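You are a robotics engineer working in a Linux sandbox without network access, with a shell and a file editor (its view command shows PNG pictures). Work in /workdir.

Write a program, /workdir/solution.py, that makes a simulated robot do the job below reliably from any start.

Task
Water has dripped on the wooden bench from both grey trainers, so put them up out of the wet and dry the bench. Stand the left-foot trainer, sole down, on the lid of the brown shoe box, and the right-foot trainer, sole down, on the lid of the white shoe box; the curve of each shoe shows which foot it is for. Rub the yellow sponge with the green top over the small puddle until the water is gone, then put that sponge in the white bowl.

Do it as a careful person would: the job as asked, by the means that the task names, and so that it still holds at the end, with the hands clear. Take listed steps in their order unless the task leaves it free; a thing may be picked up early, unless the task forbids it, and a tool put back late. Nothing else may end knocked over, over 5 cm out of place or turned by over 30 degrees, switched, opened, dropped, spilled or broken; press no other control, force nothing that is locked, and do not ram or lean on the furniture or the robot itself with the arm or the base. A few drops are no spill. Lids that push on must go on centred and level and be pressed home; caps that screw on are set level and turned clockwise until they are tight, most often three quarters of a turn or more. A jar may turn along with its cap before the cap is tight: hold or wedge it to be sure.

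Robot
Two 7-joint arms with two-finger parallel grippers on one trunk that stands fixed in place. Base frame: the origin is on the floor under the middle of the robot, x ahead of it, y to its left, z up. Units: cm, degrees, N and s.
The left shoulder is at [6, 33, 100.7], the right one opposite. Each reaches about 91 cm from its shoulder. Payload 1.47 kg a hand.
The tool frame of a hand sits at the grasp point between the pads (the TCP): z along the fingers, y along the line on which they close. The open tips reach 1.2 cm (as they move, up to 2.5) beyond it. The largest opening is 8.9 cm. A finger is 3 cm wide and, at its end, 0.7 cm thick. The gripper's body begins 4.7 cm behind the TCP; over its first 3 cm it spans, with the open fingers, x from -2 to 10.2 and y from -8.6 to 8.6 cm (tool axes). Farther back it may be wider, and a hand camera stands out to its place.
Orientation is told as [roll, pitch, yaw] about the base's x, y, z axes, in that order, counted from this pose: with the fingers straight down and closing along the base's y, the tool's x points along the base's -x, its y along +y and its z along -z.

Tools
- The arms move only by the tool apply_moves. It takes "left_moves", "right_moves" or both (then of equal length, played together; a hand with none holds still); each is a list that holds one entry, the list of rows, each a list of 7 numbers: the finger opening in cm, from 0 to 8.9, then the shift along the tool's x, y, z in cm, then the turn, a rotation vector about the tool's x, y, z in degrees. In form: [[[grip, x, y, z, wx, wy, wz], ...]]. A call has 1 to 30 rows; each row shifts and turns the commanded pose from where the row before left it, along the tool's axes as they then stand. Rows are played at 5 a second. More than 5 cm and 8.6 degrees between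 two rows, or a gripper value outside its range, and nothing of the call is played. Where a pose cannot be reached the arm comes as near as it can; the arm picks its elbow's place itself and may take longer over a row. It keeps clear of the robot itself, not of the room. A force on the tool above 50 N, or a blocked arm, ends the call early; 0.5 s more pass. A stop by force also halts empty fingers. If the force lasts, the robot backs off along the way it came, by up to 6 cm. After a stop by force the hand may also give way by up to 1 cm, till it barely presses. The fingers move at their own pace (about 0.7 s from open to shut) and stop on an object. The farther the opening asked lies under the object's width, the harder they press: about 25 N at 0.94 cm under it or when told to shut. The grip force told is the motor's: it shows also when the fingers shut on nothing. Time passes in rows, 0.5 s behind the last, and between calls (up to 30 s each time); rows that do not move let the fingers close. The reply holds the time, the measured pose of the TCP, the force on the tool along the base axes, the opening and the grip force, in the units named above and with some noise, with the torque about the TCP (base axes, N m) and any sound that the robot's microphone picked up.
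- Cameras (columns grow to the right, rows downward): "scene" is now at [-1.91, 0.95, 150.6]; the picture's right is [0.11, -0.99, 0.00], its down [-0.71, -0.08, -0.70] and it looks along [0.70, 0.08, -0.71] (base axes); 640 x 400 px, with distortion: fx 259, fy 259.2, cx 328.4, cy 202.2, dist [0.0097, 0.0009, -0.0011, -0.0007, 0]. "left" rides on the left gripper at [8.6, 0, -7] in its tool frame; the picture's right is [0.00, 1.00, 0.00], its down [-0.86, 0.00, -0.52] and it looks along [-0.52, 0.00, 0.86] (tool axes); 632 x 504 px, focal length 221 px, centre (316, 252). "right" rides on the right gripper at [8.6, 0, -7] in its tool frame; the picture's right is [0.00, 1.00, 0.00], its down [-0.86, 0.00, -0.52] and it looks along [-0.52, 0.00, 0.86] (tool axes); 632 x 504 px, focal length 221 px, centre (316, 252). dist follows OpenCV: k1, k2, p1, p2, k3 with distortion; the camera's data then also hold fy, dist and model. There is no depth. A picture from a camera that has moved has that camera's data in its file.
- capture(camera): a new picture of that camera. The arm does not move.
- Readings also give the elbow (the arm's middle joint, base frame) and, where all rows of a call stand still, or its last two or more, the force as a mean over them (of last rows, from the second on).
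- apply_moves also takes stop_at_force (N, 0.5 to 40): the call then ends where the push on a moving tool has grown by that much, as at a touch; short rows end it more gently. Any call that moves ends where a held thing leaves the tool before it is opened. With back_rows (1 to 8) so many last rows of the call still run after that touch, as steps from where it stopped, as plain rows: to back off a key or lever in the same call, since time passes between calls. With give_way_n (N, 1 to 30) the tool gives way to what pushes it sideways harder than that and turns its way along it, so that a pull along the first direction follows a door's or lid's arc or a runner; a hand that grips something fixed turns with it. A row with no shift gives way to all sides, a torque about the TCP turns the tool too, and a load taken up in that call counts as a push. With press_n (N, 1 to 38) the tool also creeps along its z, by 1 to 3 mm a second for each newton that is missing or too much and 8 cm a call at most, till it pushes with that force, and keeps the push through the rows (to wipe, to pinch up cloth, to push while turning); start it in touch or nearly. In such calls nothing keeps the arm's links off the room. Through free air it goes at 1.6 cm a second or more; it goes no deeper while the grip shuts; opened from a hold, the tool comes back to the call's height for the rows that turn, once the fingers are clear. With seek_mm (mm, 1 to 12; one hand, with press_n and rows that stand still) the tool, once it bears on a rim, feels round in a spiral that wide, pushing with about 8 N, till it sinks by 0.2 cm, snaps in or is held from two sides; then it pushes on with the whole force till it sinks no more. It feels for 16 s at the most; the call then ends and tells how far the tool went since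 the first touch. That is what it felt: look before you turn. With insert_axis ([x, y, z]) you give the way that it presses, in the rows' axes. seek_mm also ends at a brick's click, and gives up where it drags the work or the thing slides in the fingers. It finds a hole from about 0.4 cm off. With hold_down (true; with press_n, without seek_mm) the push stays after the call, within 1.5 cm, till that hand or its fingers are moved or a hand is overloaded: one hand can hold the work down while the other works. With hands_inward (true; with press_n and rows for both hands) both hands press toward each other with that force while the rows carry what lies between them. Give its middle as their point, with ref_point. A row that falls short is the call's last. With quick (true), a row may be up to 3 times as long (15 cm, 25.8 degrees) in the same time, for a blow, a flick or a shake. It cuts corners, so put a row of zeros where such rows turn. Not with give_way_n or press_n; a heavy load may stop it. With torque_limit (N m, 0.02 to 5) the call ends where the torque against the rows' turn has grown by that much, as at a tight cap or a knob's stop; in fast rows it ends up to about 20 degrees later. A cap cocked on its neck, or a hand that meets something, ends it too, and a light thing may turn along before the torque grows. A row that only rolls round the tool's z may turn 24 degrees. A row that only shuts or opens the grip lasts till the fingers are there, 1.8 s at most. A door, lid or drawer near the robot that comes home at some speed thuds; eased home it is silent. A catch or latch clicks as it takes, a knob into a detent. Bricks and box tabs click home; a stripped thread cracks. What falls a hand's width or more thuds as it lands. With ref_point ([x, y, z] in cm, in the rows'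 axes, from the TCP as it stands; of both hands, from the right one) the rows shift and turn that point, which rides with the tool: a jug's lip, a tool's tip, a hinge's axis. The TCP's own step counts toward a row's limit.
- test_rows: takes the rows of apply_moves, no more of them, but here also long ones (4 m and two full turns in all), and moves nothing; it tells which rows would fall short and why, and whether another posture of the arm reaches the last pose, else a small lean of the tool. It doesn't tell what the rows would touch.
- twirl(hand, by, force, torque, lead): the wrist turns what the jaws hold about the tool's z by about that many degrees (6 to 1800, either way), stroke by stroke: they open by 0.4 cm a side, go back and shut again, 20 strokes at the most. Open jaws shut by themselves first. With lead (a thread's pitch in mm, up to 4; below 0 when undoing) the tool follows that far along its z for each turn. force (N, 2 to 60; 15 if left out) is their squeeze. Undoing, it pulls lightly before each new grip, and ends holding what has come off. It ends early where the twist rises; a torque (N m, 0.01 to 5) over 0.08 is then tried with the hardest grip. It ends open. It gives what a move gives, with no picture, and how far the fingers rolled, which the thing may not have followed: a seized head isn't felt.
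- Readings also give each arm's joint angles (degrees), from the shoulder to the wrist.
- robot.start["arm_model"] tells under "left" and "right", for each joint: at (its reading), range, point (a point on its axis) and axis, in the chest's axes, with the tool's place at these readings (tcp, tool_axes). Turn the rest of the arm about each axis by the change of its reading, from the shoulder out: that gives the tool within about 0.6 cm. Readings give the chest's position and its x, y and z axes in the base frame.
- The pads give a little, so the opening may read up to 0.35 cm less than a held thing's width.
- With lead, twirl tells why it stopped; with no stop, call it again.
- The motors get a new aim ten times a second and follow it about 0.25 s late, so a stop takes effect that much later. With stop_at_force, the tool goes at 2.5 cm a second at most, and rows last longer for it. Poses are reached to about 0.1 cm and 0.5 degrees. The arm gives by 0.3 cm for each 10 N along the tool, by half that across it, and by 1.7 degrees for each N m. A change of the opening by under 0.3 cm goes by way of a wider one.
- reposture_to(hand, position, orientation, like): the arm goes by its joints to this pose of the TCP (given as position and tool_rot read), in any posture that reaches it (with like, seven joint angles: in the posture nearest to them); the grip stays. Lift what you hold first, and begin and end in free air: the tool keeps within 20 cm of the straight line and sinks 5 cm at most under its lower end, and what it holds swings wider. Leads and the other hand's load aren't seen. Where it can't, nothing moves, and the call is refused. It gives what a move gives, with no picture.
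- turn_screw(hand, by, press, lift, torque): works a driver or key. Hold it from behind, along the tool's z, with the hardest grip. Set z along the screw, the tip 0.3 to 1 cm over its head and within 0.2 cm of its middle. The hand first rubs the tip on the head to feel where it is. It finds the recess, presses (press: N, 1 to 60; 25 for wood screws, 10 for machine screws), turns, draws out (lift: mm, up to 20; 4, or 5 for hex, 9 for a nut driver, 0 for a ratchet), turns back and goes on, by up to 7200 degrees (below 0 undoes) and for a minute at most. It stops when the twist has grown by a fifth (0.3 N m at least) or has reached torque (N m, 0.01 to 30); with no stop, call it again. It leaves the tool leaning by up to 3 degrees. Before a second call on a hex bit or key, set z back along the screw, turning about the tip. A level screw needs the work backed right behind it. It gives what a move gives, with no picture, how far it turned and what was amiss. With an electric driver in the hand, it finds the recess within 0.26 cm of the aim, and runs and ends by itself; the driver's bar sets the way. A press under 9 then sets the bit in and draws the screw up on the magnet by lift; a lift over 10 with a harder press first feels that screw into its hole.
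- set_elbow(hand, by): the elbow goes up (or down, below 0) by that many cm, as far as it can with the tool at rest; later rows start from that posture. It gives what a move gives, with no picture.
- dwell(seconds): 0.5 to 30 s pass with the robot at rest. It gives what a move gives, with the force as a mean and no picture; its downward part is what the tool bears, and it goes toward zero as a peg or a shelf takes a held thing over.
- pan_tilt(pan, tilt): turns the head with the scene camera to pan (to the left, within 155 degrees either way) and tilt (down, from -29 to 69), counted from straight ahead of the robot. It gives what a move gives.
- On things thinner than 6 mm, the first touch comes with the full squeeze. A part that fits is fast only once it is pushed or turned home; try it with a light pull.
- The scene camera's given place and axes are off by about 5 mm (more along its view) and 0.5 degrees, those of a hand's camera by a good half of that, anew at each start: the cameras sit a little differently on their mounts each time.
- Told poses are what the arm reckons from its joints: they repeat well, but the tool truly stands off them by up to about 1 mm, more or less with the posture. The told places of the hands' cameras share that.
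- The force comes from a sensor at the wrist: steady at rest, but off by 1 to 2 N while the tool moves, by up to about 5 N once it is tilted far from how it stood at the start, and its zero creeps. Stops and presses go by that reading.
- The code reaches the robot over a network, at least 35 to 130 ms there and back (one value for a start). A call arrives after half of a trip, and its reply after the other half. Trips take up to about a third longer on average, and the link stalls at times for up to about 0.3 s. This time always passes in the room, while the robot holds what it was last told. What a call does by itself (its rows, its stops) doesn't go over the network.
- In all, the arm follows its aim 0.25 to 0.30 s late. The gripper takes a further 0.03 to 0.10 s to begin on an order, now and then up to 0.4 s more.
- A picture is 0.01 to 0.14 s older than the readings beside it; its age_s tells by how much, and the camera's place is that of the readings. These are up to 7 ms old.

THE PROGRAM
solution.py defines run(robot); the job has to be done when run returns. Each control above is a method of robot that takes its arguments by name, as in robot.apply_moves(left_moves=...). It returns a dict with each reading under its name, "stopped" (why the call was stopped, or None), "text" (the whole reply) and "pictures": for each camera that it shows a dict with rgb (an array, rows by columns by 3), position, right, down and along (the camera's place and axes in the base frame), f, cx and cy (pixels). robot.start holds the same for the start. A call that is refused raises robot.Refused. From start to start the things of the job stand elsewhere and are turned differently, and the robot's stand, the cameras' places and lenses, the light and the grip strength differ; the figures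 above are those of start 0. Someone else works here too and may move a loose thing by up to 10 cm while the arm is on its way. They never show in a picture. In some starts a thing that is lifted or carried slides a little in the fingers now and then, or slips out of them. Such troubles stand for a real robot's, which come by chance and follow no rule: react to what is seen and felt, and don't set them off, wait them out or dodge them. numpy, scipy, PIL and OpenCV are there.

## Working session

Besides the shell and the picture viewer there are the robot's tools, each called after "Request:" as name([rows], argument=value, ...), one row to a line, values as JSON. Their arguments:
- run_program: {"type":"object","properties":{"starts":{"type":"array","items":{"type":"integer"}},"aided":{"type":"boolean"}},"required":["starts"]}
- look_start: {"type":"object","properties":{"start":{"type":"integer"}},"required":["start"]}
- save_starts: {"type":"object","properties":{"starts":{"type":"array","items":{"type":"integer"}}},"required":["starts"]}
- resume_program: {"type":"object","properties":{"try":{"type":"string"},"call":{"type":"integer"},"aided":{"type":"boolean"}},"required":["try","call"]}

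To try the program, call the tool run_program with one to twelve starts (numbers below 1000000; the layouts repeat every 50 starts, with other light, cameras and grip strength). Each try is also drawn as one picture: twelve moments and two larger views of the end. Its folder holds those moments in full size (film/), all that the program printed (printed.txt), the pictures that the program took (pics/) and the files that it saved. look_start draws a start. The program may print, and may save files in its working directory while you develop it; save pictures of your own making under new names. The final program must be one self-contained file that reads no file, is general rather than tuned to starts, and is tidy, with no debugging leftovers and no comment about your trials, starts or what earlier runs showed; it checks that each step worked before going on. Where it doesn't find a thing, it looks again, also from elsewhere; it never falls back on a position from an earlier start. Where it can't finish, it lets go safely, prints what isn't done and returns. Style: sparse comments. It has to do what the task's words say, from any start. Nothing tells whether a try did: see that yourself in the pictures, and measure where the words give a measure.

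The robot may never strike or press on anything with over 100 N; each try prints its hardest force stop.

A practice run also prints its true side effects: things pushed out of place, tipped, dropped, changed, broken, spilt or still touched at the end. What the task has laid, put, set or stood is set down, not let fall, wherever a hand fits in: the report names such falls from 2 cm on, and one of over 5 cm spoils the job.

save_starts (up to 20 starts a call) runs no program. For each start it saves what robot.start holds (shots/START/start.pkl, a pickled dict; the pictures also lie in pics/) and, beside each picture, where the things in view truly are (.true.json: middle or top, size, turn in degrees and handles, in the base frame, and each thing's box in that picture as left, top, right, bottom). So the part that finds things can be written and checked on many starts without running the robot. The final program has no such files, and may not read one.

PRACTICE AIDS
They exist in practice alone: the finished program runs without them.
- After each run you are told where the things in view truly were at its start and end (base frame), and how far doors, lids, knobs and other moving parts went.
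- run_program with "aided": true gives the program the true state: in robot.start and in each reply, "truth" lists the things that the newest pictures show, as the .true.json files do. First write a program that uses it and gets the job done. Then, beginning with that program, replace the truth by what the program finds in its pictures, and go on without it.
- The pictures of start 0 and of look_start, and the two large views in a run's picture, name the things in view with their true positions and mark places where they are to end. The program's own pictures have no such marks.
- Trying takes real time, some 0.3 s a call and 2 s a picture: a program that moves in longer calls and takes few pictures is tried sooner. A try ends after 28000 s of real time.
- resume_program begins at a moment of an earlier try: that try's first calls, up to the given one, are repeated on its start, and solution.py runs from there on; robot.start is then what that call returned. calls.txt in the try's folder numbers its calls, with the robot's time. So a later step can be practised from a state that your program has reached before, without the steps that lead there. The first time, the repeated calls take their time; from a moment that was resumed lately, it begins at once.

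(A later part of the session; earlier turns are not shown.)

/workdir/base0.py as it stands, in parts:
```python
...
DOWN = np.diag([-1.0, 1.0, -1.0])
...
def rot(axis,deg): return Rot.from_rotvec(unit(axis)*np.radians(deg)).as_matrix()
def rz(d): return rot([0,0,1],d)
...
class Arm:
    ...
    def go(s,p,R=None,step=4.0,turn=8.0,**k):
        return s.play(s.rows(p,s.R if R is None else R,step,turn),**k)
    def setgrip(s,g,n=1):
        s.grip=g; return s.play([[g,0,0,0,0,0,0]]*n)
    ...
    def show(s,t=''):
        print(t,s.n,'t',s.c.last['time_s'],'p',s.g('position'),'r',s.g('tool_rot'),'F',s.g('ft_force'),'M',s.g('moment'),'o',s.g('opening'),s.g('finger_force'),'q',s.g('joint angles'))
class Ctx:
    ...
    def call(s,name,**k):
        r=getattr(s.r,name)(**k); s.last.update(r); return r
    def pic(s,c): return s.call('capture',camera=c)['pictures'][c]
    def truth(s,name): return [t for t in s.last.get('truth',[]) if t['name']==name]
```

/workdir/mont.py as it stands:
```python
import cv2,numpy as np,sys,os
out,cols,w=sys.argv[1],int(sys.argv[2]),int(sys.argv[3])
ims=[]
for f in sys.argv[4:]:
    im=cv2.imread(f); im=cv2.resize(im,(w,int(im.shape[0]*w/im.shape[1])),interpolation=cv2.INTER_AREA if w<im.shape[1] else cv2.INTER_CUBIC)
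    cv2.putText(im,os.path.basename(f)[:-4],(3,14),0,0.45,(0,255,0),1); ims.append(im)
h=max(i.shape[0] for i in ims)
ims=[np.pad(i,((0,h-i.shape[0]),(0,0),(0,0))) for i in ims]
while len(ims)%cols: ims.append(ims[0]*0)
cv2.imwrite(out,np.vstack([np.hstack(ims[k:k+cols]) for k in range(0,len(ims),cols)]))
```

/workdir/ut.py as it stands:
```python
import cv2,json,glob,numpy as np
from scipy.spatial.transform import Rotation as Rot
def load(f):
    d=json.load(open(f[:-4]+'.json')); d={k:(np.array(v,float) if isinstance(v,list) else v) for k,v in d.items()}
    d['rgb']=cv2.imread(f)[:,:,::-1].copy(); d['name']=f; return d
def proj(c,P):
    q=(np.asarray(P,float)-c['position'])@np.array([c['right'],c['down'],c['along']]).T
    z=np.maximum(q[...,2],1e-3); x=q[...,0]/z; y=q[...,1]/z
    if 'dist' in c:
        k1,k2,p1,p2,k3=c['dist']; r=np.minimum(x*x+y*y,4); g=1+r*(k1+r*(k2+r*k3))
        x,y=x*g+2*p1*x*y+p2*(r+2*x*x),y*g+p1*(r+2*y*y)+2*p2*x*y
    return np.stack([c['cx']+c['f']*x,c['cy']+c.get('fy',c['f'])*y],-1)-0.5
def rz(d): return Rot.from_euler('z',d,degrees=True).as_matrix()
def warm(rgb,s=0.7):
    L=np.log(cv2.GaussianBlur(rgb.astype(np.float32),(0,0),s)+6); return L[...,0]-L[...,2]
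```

Request:
run_program(starts=[2], aided=true)

```text
start 2: the program ran to its end; ended at 72 s after 55 calls; force stops 0; side effects: none; picture: runs/004_start2/film.png
truly, at the start (base frame, cm): trainer middle [38.8, 36.4, 83.8], turned -9.0 degrees; box lid middle [72.0, 26.0, 88.2], turned -90.0 degrees; trainer middle [43.1, -44.6, 83.8], turned 161.0 degrees; box lid middle [72.0, -28.0, 88.2], turned -90.0 degrees; sponge middle [56.4, -11.8, 79.6]; serving bowl middle [75.0, -1.0, 82.0], turned -90.0 degrees; shoelace middle [39.1, 38.0, 84.9]; shoelace middle [41.7, -49.7, 83.9]
truly, at the end (base frame, cm): trainer middle [71.1, 25.2, 96.0], turned -8.0 degrees; box lid middle [72.0, 26.0, 88.2], turned -90.0 degrees; trainer middle [70.3, -27.7, 95.9], turned -176.0 degrees; box lid middle [72.0, -28.0, 88.2], turned -90.0 degrees; sponge middle [56.4, -11.8, 79.6]; serving bowl middle [75.0, -1.0, 82.0], turned -90.0 degrees; shoelace middle [70.7, 26.9, 95.7]; shoelace middle [68.9, -32.0, 93.2]; shoe box middle [72.0, -28.0, 83.8], turned -90.0 degrees; shoe box middle [72.0, 26.0, 83.8], turned -90.0 degrees
truly, parts that move: middle drawer of the bench slides from 0 (shut) to 360 (open) mm: 0 at the start, 0 to 0 on the way, 0 at the end; left drawer of the bench slides from 0 (shut) to 360 (open) mm: 0 at the start, 0 to 0 on the way, 0 at the end; spray bottle trigger turns from 0 (shut) to 20 (open) degrees: -0 at the start, -0 to -0 on the way, -0 at the end; right drawer of the bench slides from 0 (shut) to 360 (open) mm: 0 at the start, 0 to 0 on the way, 0 at the end
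4.6, 83.8], 161.0, 0, [78.0, 89.6])]
above right t 48.8 p [42.18, -35.91, 99.26] r [-0.3, -0.3, -108.9] F [-0.3, -0.4, -0.2] M [0.06, -0.06, 0.01] o 4.48 0.0 q [51.3, -32.9, -46.5, 132.6, -24.4, 73.4, -53.7]
down right t 52.8 p [42.19, -35.88, 84.29] r [0.4, -0.1, -109.2] F [0.0, 0.1, 0.3] M [-0.02, 0.0, 0.01] o 4.48 0.1 q [58.8, -18.8, -64.4, 148.1, -25.6, 42.8, -56.0]
down [([71.1, 25.2, 96.0], -8.0, 1, [89.9, 102.2]), ([43.1, -44.6, 83.8], 161.0, 0, [78.0, 89.6])]
shut right t 54.2 p [42.16, -35.85, 84.3] r [0.1, -0.1, -109.2] F [-0.8, 0.8, -0.2] M [0.04, 0.14, -0.02] o 1.12 26.9 q [59.0, -18.7, -64.6, 148.0, -25.3, 43.0, -56.2]
shut [([71.1, 25.2, 96.0], -8.0, 1, [89.9, 102.2]), ([43.5, -44.6, 84.5], 162.0, 8, [77.8, 91.3])]
up3 right t 55.8 p [42.22, -35.8, 87.29] r [-0.1, 0.3, -108.7] F [-0.1, 0.1, -2.6] M [0.15, 0.05, 0.04] o 0.7 27.2 q [55.5, -23.7, -59.5, 145.7, -26.5, 50.1, -55.3]
up3 [([71.1, 25.2, 96.0], -8.0, 1, [89.9, 102.2]), ([43.6, -44.6, 87.5], 163.0, 9, [80.8, 94.3])]
up right t 59.7 p [42.21, -35.77, 101.26] r [0.3, -0.3, -108.8] F [-0.7, -0.9, -3.9] M [0.39, 0.01, -0.09] o 0.67 28.1 q [52.2, -34.2, -45.3, 130.2, -24.7, 76.6, -52.9]
up [([71.1, 25.2, 96.0], -8.0, 1, [89.9, 102.2]), ([43.5, -44.5, 101.5], 162.0, 9, [94.8, 108.2])]
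over right t 62.9 p [66.47, -20.12, 100.27] r [-0.1, 0.1, -90.2] F [0.4, -1.3, -3.1] M [0.4, 0.22, -0.09] o 0.67 27.8 q [42.4, 38.0, -48.6, 69.3, 27.8, 84.2, -92.3]
over [([71.1, 25.2, 96.0], -8.0, 1, [89.9, 102.2]), ([70.5, -28.0, 100.2], -179.0, 8, [93.5, 106.8])]
  stopped: stopped in row 10 (right hand): the force on the tool changed by as much as was asked; the commanded pose now lies on the row's line, as far along as the tool got
set right t 65.5 p [66.25, -20.05, 96.48] r [-0.1, 0.0, -90.2] F [0.3, -0.8, -3.0] M [0.26, 0.15, 0.01] o 0.67 28.0 q [45.1, 38.7, -49.5, 75.8, 29.0, 78.5, -93.5]
set [([71.1, 25.2, 96.0], -8.0, 1, [89.9, 102.2]), ([70.3, -27.9, 96.6], -179.0, 9, [89.8, 103.3])]
open right t 66.9 p [66.23, -19.97, 96.47] r [-0.1, -0.1, -90.1] F [0.1, 0.2, 0.4] M [-0.03, 0.03, 0.0] o 4.03 0.0 q [45.2, 38.6, -49.5, 75.9, 28.9, 78.4, -93.5]
open [([71.1, 25.2, 96.0], -8.0, 1, [89.9, 102.2]), ([70.4, -27.7, 95.9], -176.0, 1, [89.9, 101.9])]
out right t 70.0 p [66.16, -20.04, 102.48] r [-0.1, -0.1, -90.1] F [0.1, -0.2, 0.0] M [0.03, 0.02, 0.01] o 4.03 0.1 q [41.7, 37.5, -48.7, 66.1, 27.1, 87.5, -91.6]
out [([71.1, 25.2, 96.0], -8.0, 1, [89.9, 102.2]), ([70.3, -27.7, 95.9], -176.0, 1, [89.9, 101.9])]
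```

```bash
cd /workdir; sed -n 2,18p runs/004_start2/printed.txt | sed 's/ q \[.*//; s/, (\[43.*//'; ls runs/004_start2/pics/*.png | xargs -n1 basename | tr '\n' ' '; cat > gg.py <<'E'
from ut import *
import pickle
o=[]
for n in ('g0','g1','g2','g3'):
    cam,p,R,q=pickle.load(open(f'runs/004_start2/{n}.pkl','rb'))
    A,B=np.meshgrid(np.arange(-14,14,0.075),np.arange(-35,4,0.075))
    ax=R[:,1] if n!='g3' else R[:,0]
    P=p+A[...,None]*ax+B[...,None]*R[:,2]; u=proj(cam,P).astype(np.float32)
    im=np.clip(cv2.remap(cam['rgb'],u[...,0],u[...,1],cv2.INTER_CUBIC)[...,::-1]*1.5,0,255).astype(np.uint8).copy()
    for a in range(-14,14):
        for b in range(-35,4):
            cv2.circle(im,(int(round((a+14)/.075)),int(round((b+35)/.075))),1 if a%5==0 and b%5==0 else 0,(0,255,0) if a%5==0 or b%5==0 else (0,0,255),-1)
    o.append(im)
cv2.imwrite('v/a.png',cv2.resize(np.vstack([np.hstack(o[:2]),np.hstack(o[2:])]),None,fx=1.4,fy=1.4))
E
python3 gg.py
```

```text
above left t 22.7 p [33.9, 29.13, 99.36] r [-0.2, 0.1, 80.6] F [0.3, -0.3, -0.2] M [0.04, 0.04, 0.0] o 4.51 0.0
down left t 26.5 p [33.94, 28.99, 84.3] r [-0.1, 0.0, 81.2] F [0.0, -0.1, -0.1] M [0.0, -0.02, 0.0] o 4.51 0.0
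down [([38.8, 36.4, 83.8], -9.0, 0, [78.0, 89.6])
shut left t 27.9 p [33.87, 29.02, 84.29] r [0.3, -0.2, 81.5] F [-1.7, 0.5, 0.6] M [0.13, 0.12, 0.2] o 1.09 27.4
shut [([39.0, 36.4, 84.4], -8.0, 6, [77.8, 90.9])
up3 left t 29.5 p [33.9, 29.07, 87.26] r [0.0, 0.5, 80.8] F [0.2, 0.9, -2.3] M [-0.08, 0.14, 0.04] o 0.77 27.7
up3 [([39.5, 36.0, 87.5], -13.0, 10, [80.5, 94.5])
up left t 33.5 p [33.77, 29.06, 101.28] r [-0.4, 0.1, 80.8] F [-0.1, 0.0, -2.6] M [-0.15, 0.14, 0.01] o 0.8 27.9
up [([39.4, 36.0, 101.6], -13.0, 12, [94.5, 108.7])
over left t 37.3 p [66.4, 18.05, 100.29] r [-0.2, -0.1, 89.9] F [-0.2, -0.1, -3.1] M [-0.14, 0.11, 0.01] o 0.8 27.7
over [([70.8, 25.8, 100.7], -4.0, 12, [93.6, 107.8])
  stopped: stopped in row 10 (left hand): the force on the tool changed by as much as was asked; the commanded pose now lies on the row's line, as far along as the tool got
set left t 40.0 p [66.29, 17.98, 96.61] r [-0.3, -0.3, 89.9] F [0.3, -0.2, -0.8] M [-0.04, 0.06, -0.04] o 0.8 28.0
set [([70.7, 25.8, 97.0], -4.0, 13, [89.9, 104.1])
open left t 41.3 p [66.29, 17.99, 96.56] r [-0.1, -0.3, 90.3] F [0.1, 0.0, 0.2] M [0.0, 0.01, 0.01] o 3.97 0.0
open [([71.1, 25.2, 96.0], -8.0, 1, [89.8, 102.2])
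out left t 44.5 p [66.25, 18.04, 102.52] r [-0.1, -0.4, 90.3] F [-0.2, 0.1, -0.4] M [-0.01, -0.04, 0.0] o 3.97 0.0
000_left.png 000_right.png 000_scene.png 004_right.png 006_right.png 008_right.png 012_right.png 018_left.png 019_scene.png 021_scene.png 023_scene.png 026_scene.png 027_left.png 029_scene.png 031_scene.png 033_scene.png 035_scene.png 041_right.png 042_scene.png 044_scene.png 046_scene.png 049_scene.png 050_right.png 052_scene.png 054_scene.png 056_scene.png 058_scene.png 
```

View /workdir/v/a.png

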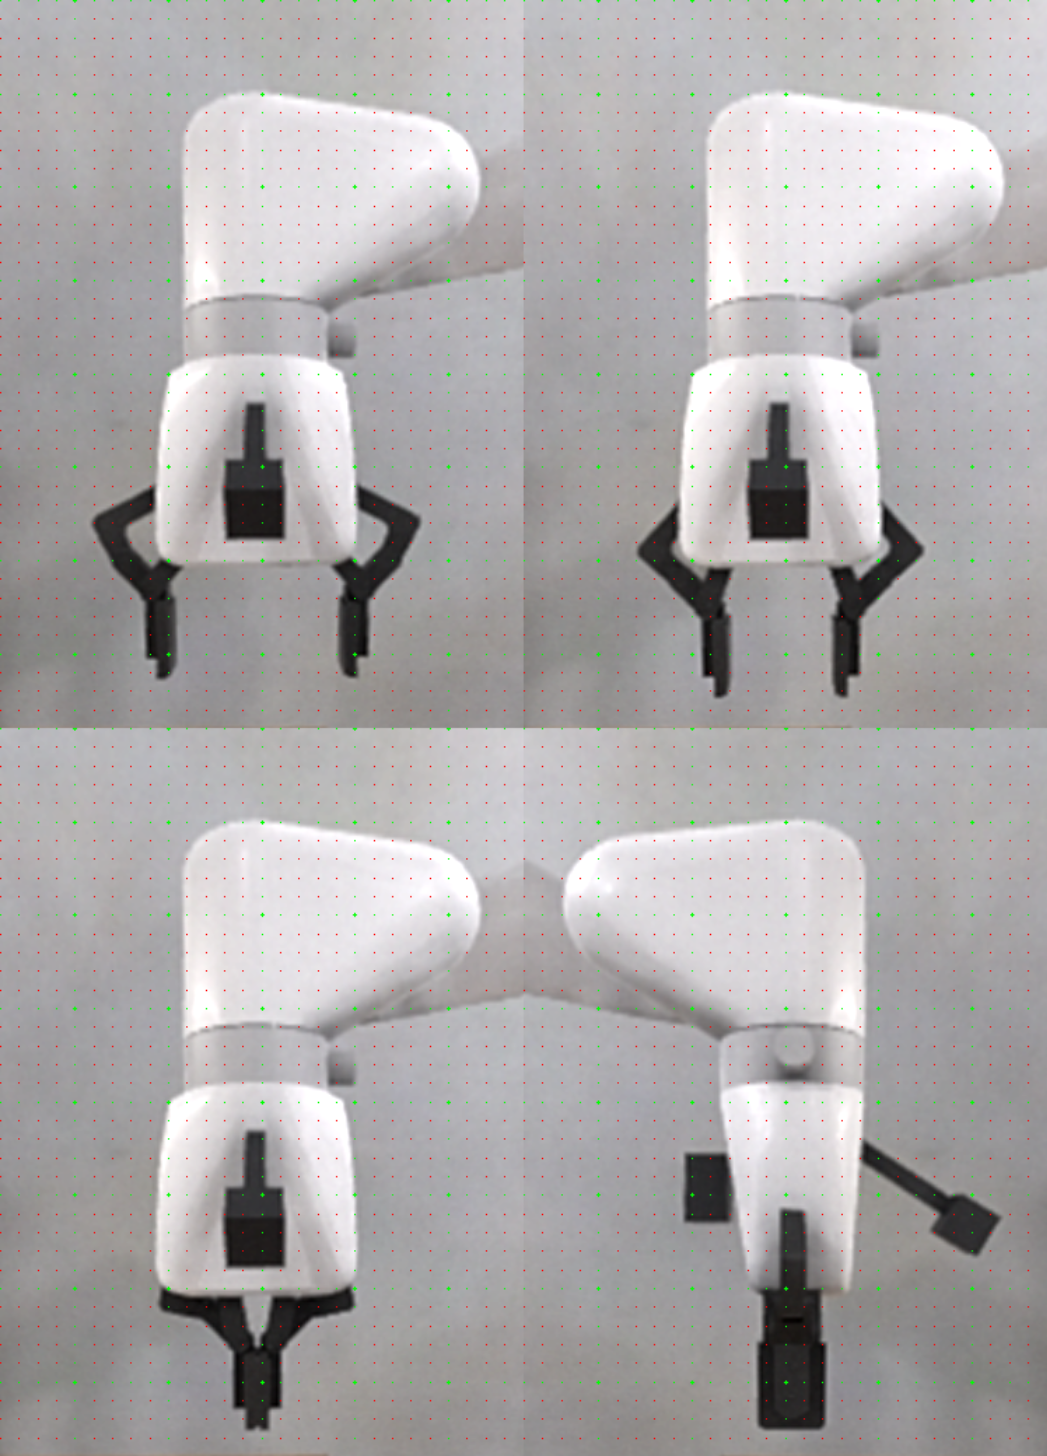

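```bash
cd /workdir; P=runs/004_start2/pics; python3 mont.py v/a.png 3 530 $P/018_left.png $P/027_left.png $P/050_right.png $P/026_scene.png $P/029_scene.png $P/049_scene.png $P/052_scene.png $P/056_scene.png $P/058_scene.png
```

```text
(no output)
```

View /workdir/v/a.png

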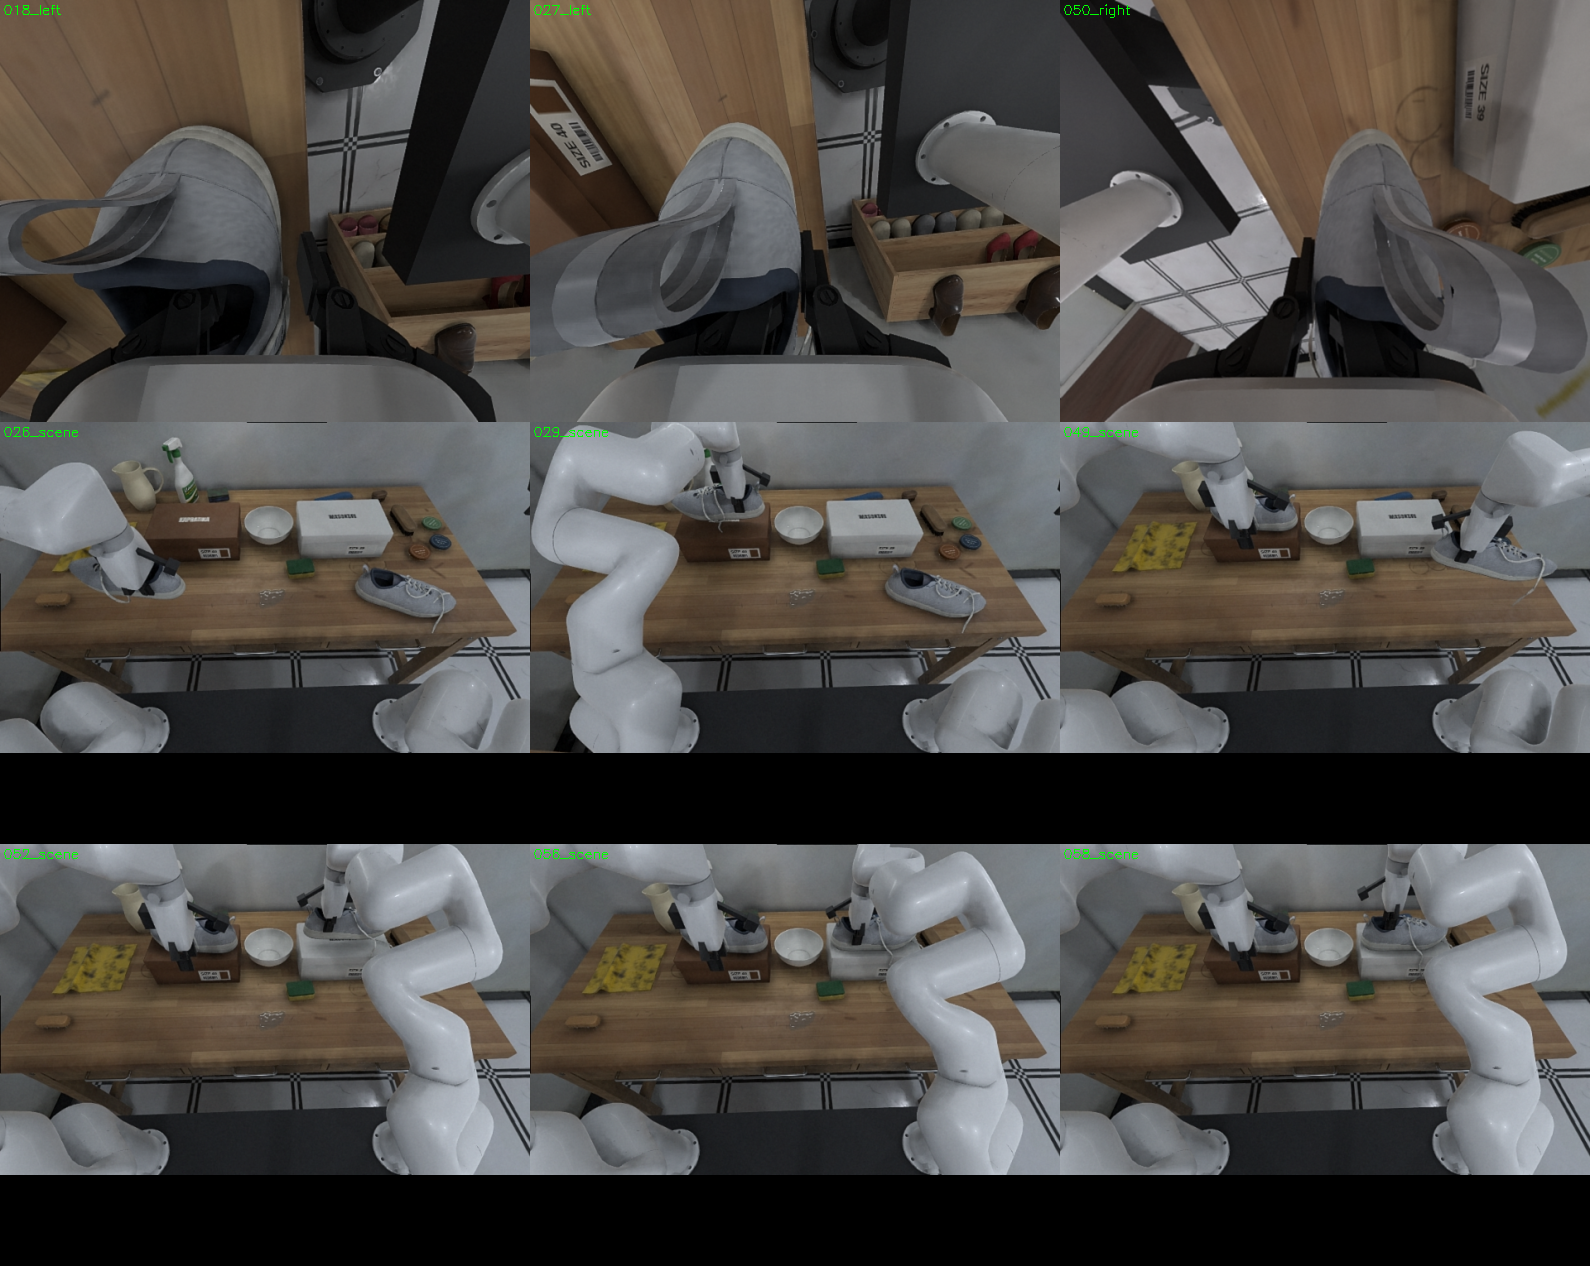

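```bash
cd /workdir; cat base0.py - > solution.py <<'E'
def run(robot):
    c=Ctx(robot); L,R=c.L,c.R
    shoes=sorted({(tuple(t['centre']),t['yaw']) for t in c.truth('trainer')},key=lambda t:-t[0][1])
    lids=sorted({tuple(t['centre']) for t in c.truth('box lid')},key=lambda t:-t[1])
    sp=c.truth('sponge')[0]; bowl=np.array(c.truth('serving bowl')[0]['centre'])
    def tr(t):
        c.pic('scene'); print(t,[(k['centre'],k['yaw'],k['tilt'],k['foot_top_z']) for k in c.truth('trainer') if k['centre'][1]*m>0])
    for arm,(s,yaw),lid,m,flip in ((L,shoes[0],lids[0],1,-90),(R,shoes[1],lids[1],-1,-90)):
        arm.go([35,35*m,118],rz(150*m)@DOWN)
        S=rz(yaw); s=np.array([s[0],s[1],78.]); off=[3.8*m,-8,6.3]
        g=s+S@off; G=S@rot([0,1,0],-10*m)@rz(flip)@DOWN
        arm.grip=3.6
        arm.go(g-G[:,2]*15,G)
        arm.go(g-G[:,2]*7,G); c.pic(arm.n); arm.go(g,G,stop_at_force=5); arm.show('down'); c.pic(arm.n)
        arm.setgrip(0); arm.show('shut'); tr('shut')
        arm.go(g+[0,0,17],G,step=2); c.call('dwell',seconds=1); arm.show('up'); tr('up'); c.pic(arm.n)
        S2=rz(0 if m>0 else 180); g2=np.array([lid[0]-2.5,lid[1],90])+S2@off; G2=rot([0,1,0],-0)@S2@S.T@G
        arm.go(g2+[0,0,4],G2,step=2.5); arm.show('over'); tr('over'); c.pic(arm.n)
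        arm.go(g2+[0,0,-1],G2,step=0.5,stop_at_force=4); arm.show('set'); tr('set')
        arm.setgrip(3.6)
        arm.go(arm.p-G2[:,2]*7,stop_at_force=5); tr('out')
        arm.go(arm.p+[-25,0,8]); arm.go([22,62*m,118],rz(210*m)@DOWN); arm.show('park')
    c.call('pan_tilt',pan=0,tilt=50); c.pic('scene')
    arm=L
    pud=np.array([lids[0][0]-26,lids[0][1]-27,78])
    arm.grip=8.9; arm.go(pud+[-5,0,22],rz(180)@DOWN); c.pic('left')
    arm.go(pud+[-5,0,12],rz(180)@DOWN); c.pic('left')
    k=np.array(sp['corners'])[:,:2]; e=max((k[1]-k[0],k[2]-k[1]),key=np.linalg.norm); a=np.degrees(np.arctan2(e[1],e[0])); a=(a+90)%180-90
    g=np.array([*sp['centre'][:2],81.2]); G=rz(180+a)@DOWN
    def ts(t):
        arm.show(t); c.pic('left'); print(c.truth('sponge'))
    arm.grip=8; arm.go(g+[0,0,14],G); ts('above'); arm.go(g+[0,0,3],G); arm.go(g,G,stop_at_force=4)
    arm.setgrip(5.4); ts('5.4'); arm.setgrip(5.0); ts('5.0');  arm.setgrip(4.6); ts('4.6')
    arm.go(g+[0,0,4],G); ts('up')
    G=rz(180)@DOWN
    arm.go(pud+[0,-8,6],G); arm.go(pud+[0,-8,2],G,step=0.4,stop_at_force=3); ts('touch')
    arm.go(arm.p+[0,16,0],G,step=1.2,press_n=5); ts('stroke')
    z=arm.p[2]; arm.go(pud+[0,8,10],G); arm.go(pud+[-9,0,10],G); ts('look');
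    arm.go(pud+[0,8,6],G); arm.go(pud+[0,8,2],G,step=0.4,stop_at_force=3)
    for i in range(3): arm.go(arm.p+[0,-16*(-1)**i,0],G,step=1.2,press_n=5); arm.show('stroke')
    arm.go(pud+[0,-8,10],G); arm.go(pud+[-9,0,10],G); ts('look');
    arm.go([30,45,112]); c.pic('scene')
E
```

```text
(no output)
```

Request:
run_program(starts=[10], aided=true)

```text
start 10: the program ran to its end; ended at 115 s after 80 calls; force stops 0; side effects: sponge is still touched; picture: runs/005_start10/film.png
truly, at the start (base frame, cm): trainer middle [32.3, 37.1, 83.8], turned -3.0 degrees; box lid middle [62.0, 31.0, 88.2], turned -90.0 degrees; trainer middle [26.4, -30.4, 83.8], turned 177.0 degrees; box lid middle [62.0, -23.0, 88.2], turned -90.0 degrees; sponge middle [47.0, 9.6, 79.6]; serving bowl middle [87.3, 2.1, 82.0], turned 87.0 degrees; shoelace middle [32.4, 38.8, 84.9]; shoelace middle [26.5, -35.7, 83.8]; shoe box middle [62.0, -23.0, 83.8], turned -90.0 degrees
truly, at the end (base frame, cm): trainer middle [33.8, 36.8, 83.8], turned -2.0 degrees; box lid middle [62.0, 31.0, 88.2], turned -90.0 degrees; trainer middle [59.8, -23.2, 95.7], turned -180.0 degrees; box lid middle [62.0, -23.0, 88.1], turned -90.0 degrees; sponge middle [30.3, 45.0, 109.9]; serving bowl middle [87.3, 2.1, 82.0], turned 87.0 degrees; shoelace middle [33.9, 38.4, 84.8]; nail brush middle [35.0, 75.0, 79.7], turned -90.0 degrees
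truly, parts that move: middle drawer of the bench slides from 0 (shut) to 360 (open) mm: 0 at the start, 0 to 0 on the way, 0 at the end; left drawer of the bench slides from 0 (shut) to 360 (open) mm: 0 at the start, 0 to 0 on the way, 0 at the end; spray bottle trigger turns from 0 (shut) to 20 (open) degrees: -0 at the start, -0 to -0 on the way, -0 at the end; right drawer of the bench slides from 0 (shut) to 360 (open) mm: 0 at the start, 0 to 0 on the way, 0 at the end
.2, 78.3], [42.9, 13.0, 78.3], [42.4, 7.0, 78.3], [51.2, 6.2, 78.3]], 'top_z': 81.2}]
up left t 85.8 p [47.03, 9.68, 84.95] r [0.1, -0.4, 175.1] F [-0.1, 0.5, -0.7] M [-0.07, 0.0, 0.0] o 4.76 6.5 q [7.9, 10.7, 22.0, 125.6, -5.2, 45.0, 28.5]
[{'name': 'sponge', 'centre': [47.1, 9.7, 82.9], 'corners': [[51.7, 12.5, 81.6], [43.0, 13.2, 81.6], [42.5, 7.0, 81.6], [51.2, 6.3, 81.6]], 'top_z': 84.6}]
  stopped: stopped in row 8 (left hand): the force on the tool changed by as much as was asked; the commanded pose now lies on the row's line, as far along as the tool got
touch left t 89.7 p [36.03, -4.09, 81.64] r [0.3, 0.0, -179.8] F [-0.2, 0.1, 1.1] M [0.01, -0.02, -0.01] o 4.76 7.1 q [23.9, 16.0, 27.4, 126.1, -11.0, 39.9, 59.1]
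[{'name': 'sponge', 'centre': [36.2, -4.0, 79.7], 'corners': [[40.6, -7.1, 78.4], [40.5, -0.9, 78.4], [31.8, -1.0, 78.4], [31.8, -7.1, 78.4]], 'top_z': 81.3}]
stroke left t 93.1 p [36.02, 11.74, 81.31] r [0.3, 0.3, -179.8] F [-0.4, -3.1, 4.5] M [-0.06, -0.04, 0.01] o 4.8 7.4 q [12.5, -3.3, 22.9, 149.6, 2.6, 33.0, 33.5]
[{'name': 'sponge', 'centre': [36.1, 11.7, 79.6], 'corners': [[40.6, 8.6, 78.4], [40.5, 14.8, 80.8], [31.8, 14.7, 80.8], [31.8, 8.6, 78.4]], 'top_z': 81.2}]
look left t 95.6 p [27.02, 3.99, 88.05] r [-0.4, -0.3, 179.8] F [-0.3, 0.5, -0.1] M [-0.08, -0.03, -0.01] o 4.76 6.2 q [21.7, -16.3, 32.1, 146.5, 11.5, 48.5, 44.8]
[{'name': 'sponge', 'centre': [27.2, 4.1, 85.9], 'corners': [[31.5, 1.0, 84.6], [31.5, 7.2, 84.7], [22.8, 7.2, 84.7], [22.9, 1.0, 84.6]], 'top_z': 87.7}]
  stopped: stopped in row 8 (left hand): the force on the tool changed by as much as was asked; the commanded pose now lies on the row's line, as far along as the tool got
stroke left t 102.6 p [36.0, -3.93, 81.27] r [-0.2, 0.5, 179.9] F [-0.1, 3.1, 4.4] M [0.06, 0.02, 0.0] o 4.8 7.9 q [24.4, 16.3, 27.0, 126.4, -12.3, 39.6, 59.9]
stroke left t 106.0 p [36.05, 11.66, 81.22] r [0.5, -0.1, 179.9] F [-0.1, -3.4, 5.0] M [-0.08, -0.04, -0.01] o 4.8 7.1 q [12.6, -2.9, 22.8, 149.3, 2.9, 33.2, 32.9]
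stroke left t 109.4 p [36.09, -3.9, 81.18] r [-0.6, -0.1, -179.6] F [-0.4, 3.6, 5.0] M [0.05, -0.04, 0.0] o 4.8 7.6 q [25.0, 16.7, 26.3, 125.7, -11.9, 40.4, 59.9]
look left t 111.7 p [26.98, 4.03, 87.95] r [0.1, 0.0, 179.9] F [-0.2, 0.0, -0.3] M [0.0, -0.02, 0.0] o 4.76 6.0 q [25.2, -16.3, 28.8, 147.3, 10.6, 47.5, 45.7]
[{'name': 'sponge', 'centre': [27.2, 4.1, 85.8], 'corners': [[31.5, 1.0, 84.6], [31.5, 7.2, 84.6], [22.8, 7.2, 84.5], [22.9, 1.0, 84.5]], 'top_z': 87.6}]
```

```bash
cd /workdir; sed -n 1,36p runs/005_start10/printed.txt | cut -c1-190 | grep -v name; P=runs/005_start10/pics;  python3 mont.py v/a.png 4 400 $(ls $P/*left.png | tail -n +2) $(ls $P/*right.png | sed -n '2p;5p')
```

```text
down left t 12.4 p [35.71, 28.94, 84.35] r [10.3, 0.3, -93.1] F [0.2, 0.1, 0.3] M [-0.02, 0.03, -0.01] o 3.6 0.0 q [-8.5, -30.3, 21.3, 169.2, 17.6, 30.3, 83.4]
shut left t 13.7 p [35.75, 28.91, 84.37] r [10.5, 0.6, -93.0] F [-1.7, 0.4, 4.1] M [-0.12, -0.09, 0.05] o 0.8 27.6 q [-8.5, -30.4, 21.6, 169.3, 17.5, 30.0, 83.8]
shut [([32.1, 37.1, 83.8], -2.0, 1, [77.9, 89.7])]
  stopped: stopped in row 9 (left hand): the held thing left the tool; the commanded pose is now the measured one
up left t 17.8 p [35.74, 29.04, 100.69] r [10.0, -0.4, -92.9] F [0.3, 0.0, 0.2] M [0.0, 0.04, 0.01] o 0.0 23.1 q [-10.7, -46.3, 14.5, 149.7, 12.4, 66.0, 83.3]
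up [([33.8, 36.8, 83.8], -2.0, 0, [78.0, 89.6])]
over left t 21.0 p [63.28, 23.0, 100.26] r [9.7, 0.1, -90.1] F [-0.2, -0.2, -0.2] M [0.02, -0.04, 0.0] o 0.0 22.2 q [-12.7, 14.4, 26.3, 97.2, -9.7, 60.6, 106.3]
over [([33.8, 36.8, 83.8], -2.0, 0, [78.0, 89.6])]
set left t 23.7 p [63.31, 22.99, 95.34] r [10.2, -0.3, -90.1] F [-0.2, 0.0, 0.0] M [-0.01, -0.03, -0.01] o 0.0 22.6 q [-12.4, 16.1, 25.3, 103.4, -10.8, 52.2, 107.3]
set [([33.8, 36.8, 83.8], -2.0, 0, [78.0, 89.6])]
out [([33.8, 36.8, 83.8], -2.0, 0, [78.0, 89.6])]
park left t 33.3 p [22.03, 62.0, 118.16] r [0.0, 0.0, -150.1] F [-0.3, 0.2, 0.3] M [-0.04, -0.06, 0.0] o 3.6 0.1 q [2.8, -35.9, -38.3, 103.1, -22.1, 105.3, -6.0]
down right t 46.1 p [30.68, -22.52, 84.36] r [-10.3, 0.0, 87.2] F [0.1, -0.1, -0.2] M [0.0, 0.02, -0.01] o 3.6 0.0 q [-8.3, -46.5, 45.2, 172.1, 40.2, 42.1, 91.9]
shut right t 47.4 p [30.69, -22.55, 84.36] r [-10.5, 0.0, 87.0] F [-0.4, 0.1, -0.2] M [-0.08, -0.1, -0.07] o 0.8 27.5 q [-8.2, -46.6, 45.3, 172.2, 40.2, 41.9, 92.2]
shut [([26.1, -30.3, 83.8], 176.0, 1, [77.8, 89.7])]
up right t 51.5 p [30.69, -22.68, 101.27] r [-9.8, -0.4, 86.9] F [-0.6, 0.0, -3.9] M [0.21, -0.21, 0.0] o 0.6 27.7 q [-13.3, -59.4, 27.2, 150.8, 23.2, 76.1, 92.7]
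up [([26.5, -30.6, 100.5], 178.0, 3, [94.4, 106.7])]
over right t 55.0 p [63.42, -14.89, 100.34] r [-9.9, 0.2, 90.1] F [-1.0, 0.3, -1.4] M [0.27, -0.1, -0.11] o 0.6 27.3 q [-23.1, 25.4, 52.2, 90.3, -26.6, 66.2, 123.9]
over [([59.6, -23.0, 99.6], -179.0, 3, [93.4, 105.8])]
  stopped: stopped in row 11 (right hand): the force on the tool changed by as much as was asked; the commanded pose now lies on the row's line, as far along as the tool got
set right t 57.8 p [63.29, -15.02, 96.29] r [-10.0, 0.1, 89.9] F [-0.5, -0.7, -1.3] M [0.18, -0.12, -0.01] o 0.6 27.5 q [-22.8, 26.2, 50.1, 95.7, -27.7, 60.0, 125.2]
set [([59.5, -23.2, 95.6], -179.0, 2, [89.5, 101.7])]
out [([59.8, -23.2, 95.7], -180.0, 0, [89.9, 101.5])]
park right t 68.0 p [22.01, -62.02, 118.01] r [-0.1, -0.4, 150.2] F [-0.3, -0.4, -0.7] M [0.05, -0.03, -0.02] o 3.6 0.1 q [-7.8, -31.4, -33.8, 103.6, -17.3, 103.1, -11.6]
above left t 77.4 p [46.93, 9.54, 95.24] r [0.1, 0.1, 175.1] F [-0.2, 0.0, -0.2] M [-0.01, -0.02, -0.01] o 8.0 0.1 q [7.0, 1.3, 23.0, 118.1, -0.6, 60.6, 25.4]
5.4 left t 82.4 p [46.97, 9.59, 81.33] r [0.0, -0.2, 174.6] F [-0.5, 0.2, 2.3] M [-0.04, -0.03, 0.0] o 5.6 5.2 q [8.8, 15.0, 21.2, 127.1, -8.4, 39.4, 30.4]
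5.0 left t 83.4 p [46.99, 9.56, 81.38] r [0.0, -0.1, 174.6] F [-0.7, 0.2, 3.0] M [0.0, -0.01, 0.0] o 5.12 6.7 q [8.8, 15.0, 21.2, 127.1, -8.4, 39.4, 30.4]
4.6 left t 85.0 p [46.98, 9.57, 81.4] r [0.1, 0.1, 174.7] F [-0.4, 0.0, 3.8] M [0.02, -0.03, 0.0] o 4.8 7.4 q [8.7, 14.8, 21.2, 127.3, -8.4, 39.0, 30.5]
up left t 85.8 p [47.03, 9.68, 84.95] r [0.1, -0.4, 175.1] F [-0.1, 0.5, -0.7] M [-0.07, 0.0, 0.0] o 4.76 6.5 q [7.9, 10.7, 22.0, 125.6, -5.2, 45.0, 28.5]
  stopped: stopped in row 8 (left hand): the force on the tool changed by as much as was asked; the commanded pose now lies on the row's line, as far along as the tool got
touch left t 89.7 p [36.03, -4.09, 81.64] r [0.3, 0.0, -179.8] F [-0.2, 0.1, 1.1] M [0.01, -0.02, -0.01] o 4.76 7.1 q [23.9, 16.0, 27.4, 126.1, -11.0, 39.9, 59.1]
```

View /workdir/v/a.png

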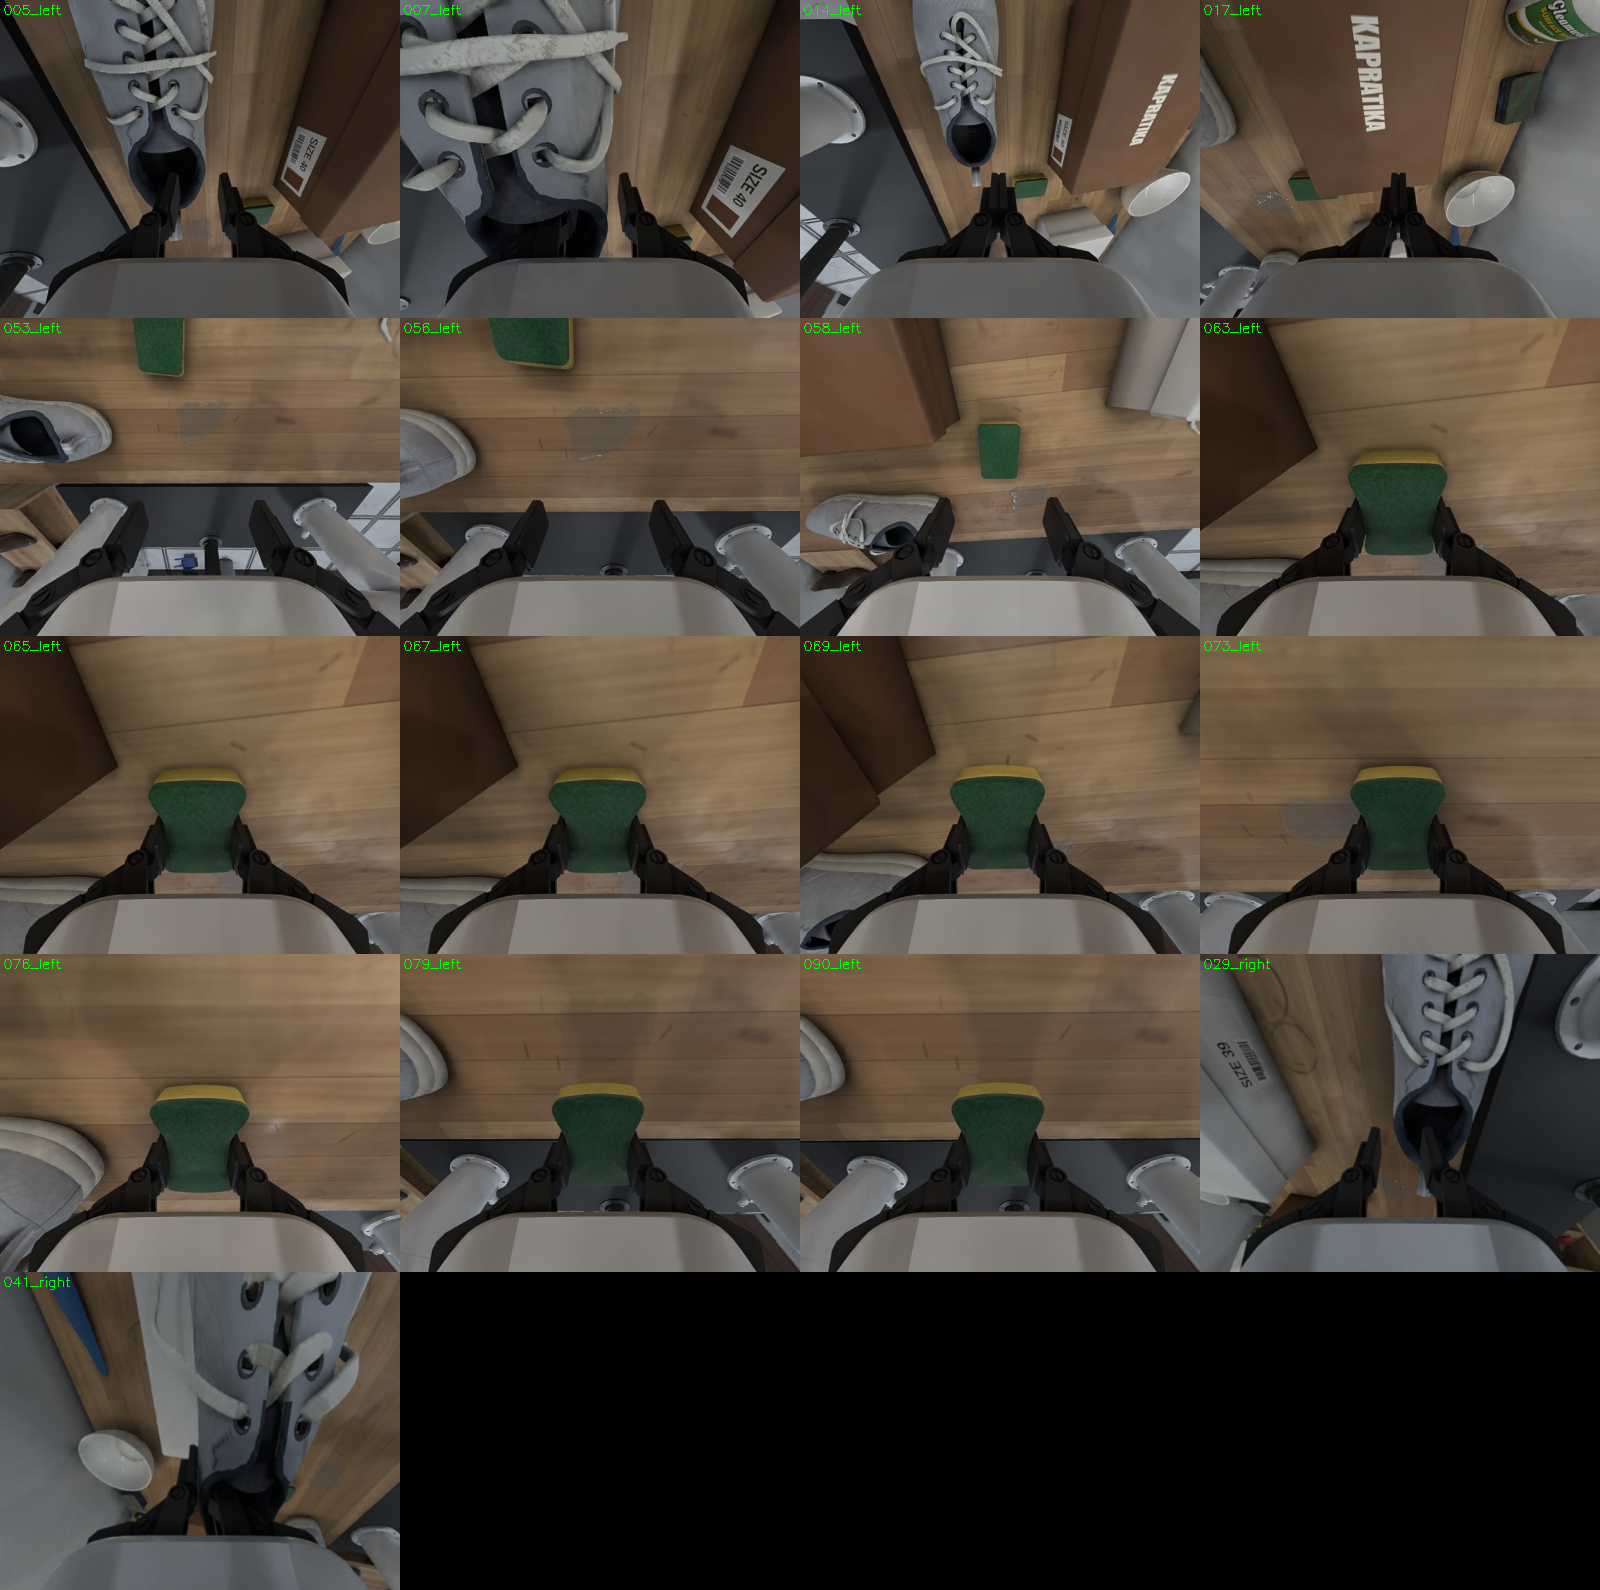

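```bash
cd /workdir; cat >> ut.py <<'E'
def ortho(c,ctr,half,z=78,st=0.1):
    X,Y=np.meshgrid(np.arange(half[0],-half[0],-st)+ctr[0],np.arange(half[1],-half[1],-st)+ctr[1],indexing='ij')
    u=proj(c,np.stack([X,Y,X*0+z],-1)).astype(np.float32); return cv2.remap(c['rgb'],u[...,0],u[...,1],cv2.INTER_LINEAR)
E
python3 -c "
from ut import *
o=[]
P='runs/005_start10/pics/'
fs=[P+n+'_left.png' for n in ('053','056','079','090')]+[sorted(glob.glob(P+'*scene.png'))[k] for k in (-2,-1)]
for f in fs:
    a=ortho(load(f),(36,4),(10,12)); w=warm(a,1.2)
    o.append(np.vstack([np.clip(a[...,::-1]*1.6,0,255).astype(np.uint8),cv2.applyColorMap(np.clip(128+(w-np.median(w))*400,0,255).astype(np.uint8),cv2.COLORMAP_TURBO)]))
cv2.imwrite('v/a.png',np.hstack(o))
"
```

```text
(no output)
```

View /workdir/v/a.png

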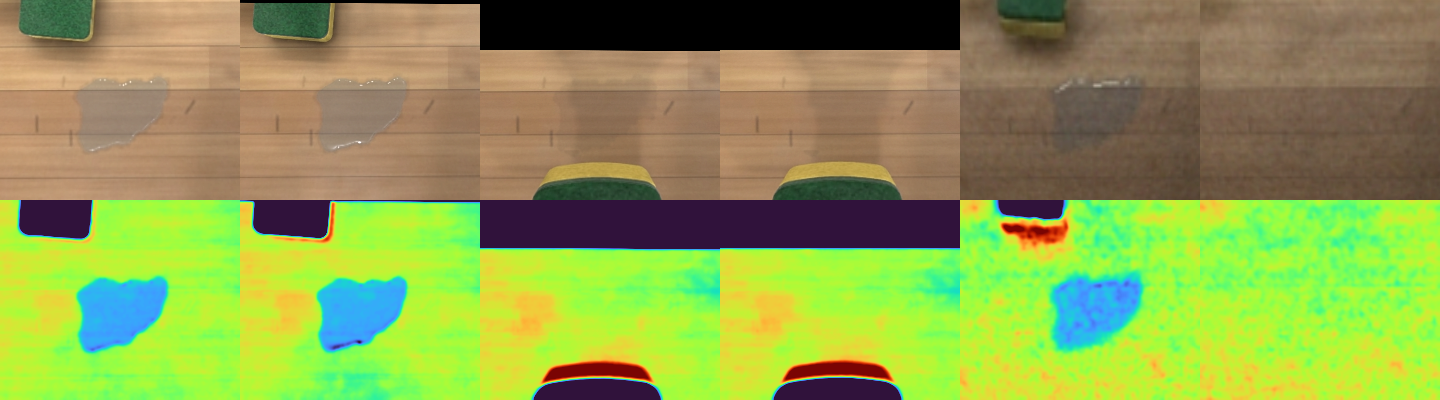

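```bash
cd /workdir; cat >> base0.py <<'E'
import builtins
def print(*a):
    with open('log.txt','a') as f: builtins.print(*a,file=f)
E
cat base0.py - > solution.py <<'E'
def run(robot):
    c=Ctx(robot); L,R=c.L,c.R
    def tr():
        c.pic('scene'); k=[k for k in c.truth('trainer') if k['centre'][1]*m>0]
        if not k: c.pic(arm.n); k=[k for k in c.truth('trainer') if k['centre'][1]*m>0]
        return k[0]
    for arm,m in ((L,1),(R,-1)):
        arm.go([35,35*m,118],rz(150*m)@DOWN)
        for wall,y,z,tilt in ((1,-8,6.3,10),(1,-8,6.3,10),(1,-8.5,6.8,10),(1,-7.5,6.0,14),(-1,-8,6.3,10)):
            k=tr(); s=k['centre']; yaw=k['yaw']
            if k['tilt']>20: print('tipped',k); break
            S=rz(yaw); s=np.array([s[0],s[1],78.]); off=[3.9*m*wall,y,z]
            g=s+S@off; G=S@rot([0,1,0],-tilt*m*wall)@rz(-90)@DOWN
            arm.grip=3.6
            arm.go(g-G[:,2]*12,G)
            arm.go(g-G[:,2]*6,G); arm.go(g,G,stop_at_force=5)
            arm.setgrip(0); a=(arm.g('ft_force'),arm.g('opening'),arm.g('finger_force'))
            arm.go(g+[0,0,16],G,step=2); z1=arm.p[2]; arm.go(g+[10,0,16],G,step=2.5); arm.go(g+[0,0,16],G,step=2.5)
            k=tr(); print(arm.n,wall,y,z,tilt,'shut',a,'held',arm.g('opening'),arm.g('ft_force'),np.round(S.T@(k['centre']-s-[0,0,21.8]),1),k['yaw']-yaw,k['tilt'],round(k['foot_top_z'][0]-94,1),round(z1-g[2],1))
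            arm.go(g+[0,0,3],G); arm.go(g+[0,0,-.3],G,step=0.5,stop_at_force=4)
            arm.setgrip(3.6)
            arm.go(arm.p-G[:,2]*12)
        arm.go([22,62*m,118],rz(210*m)@DOWN)
E
```

```text
(no output)
```

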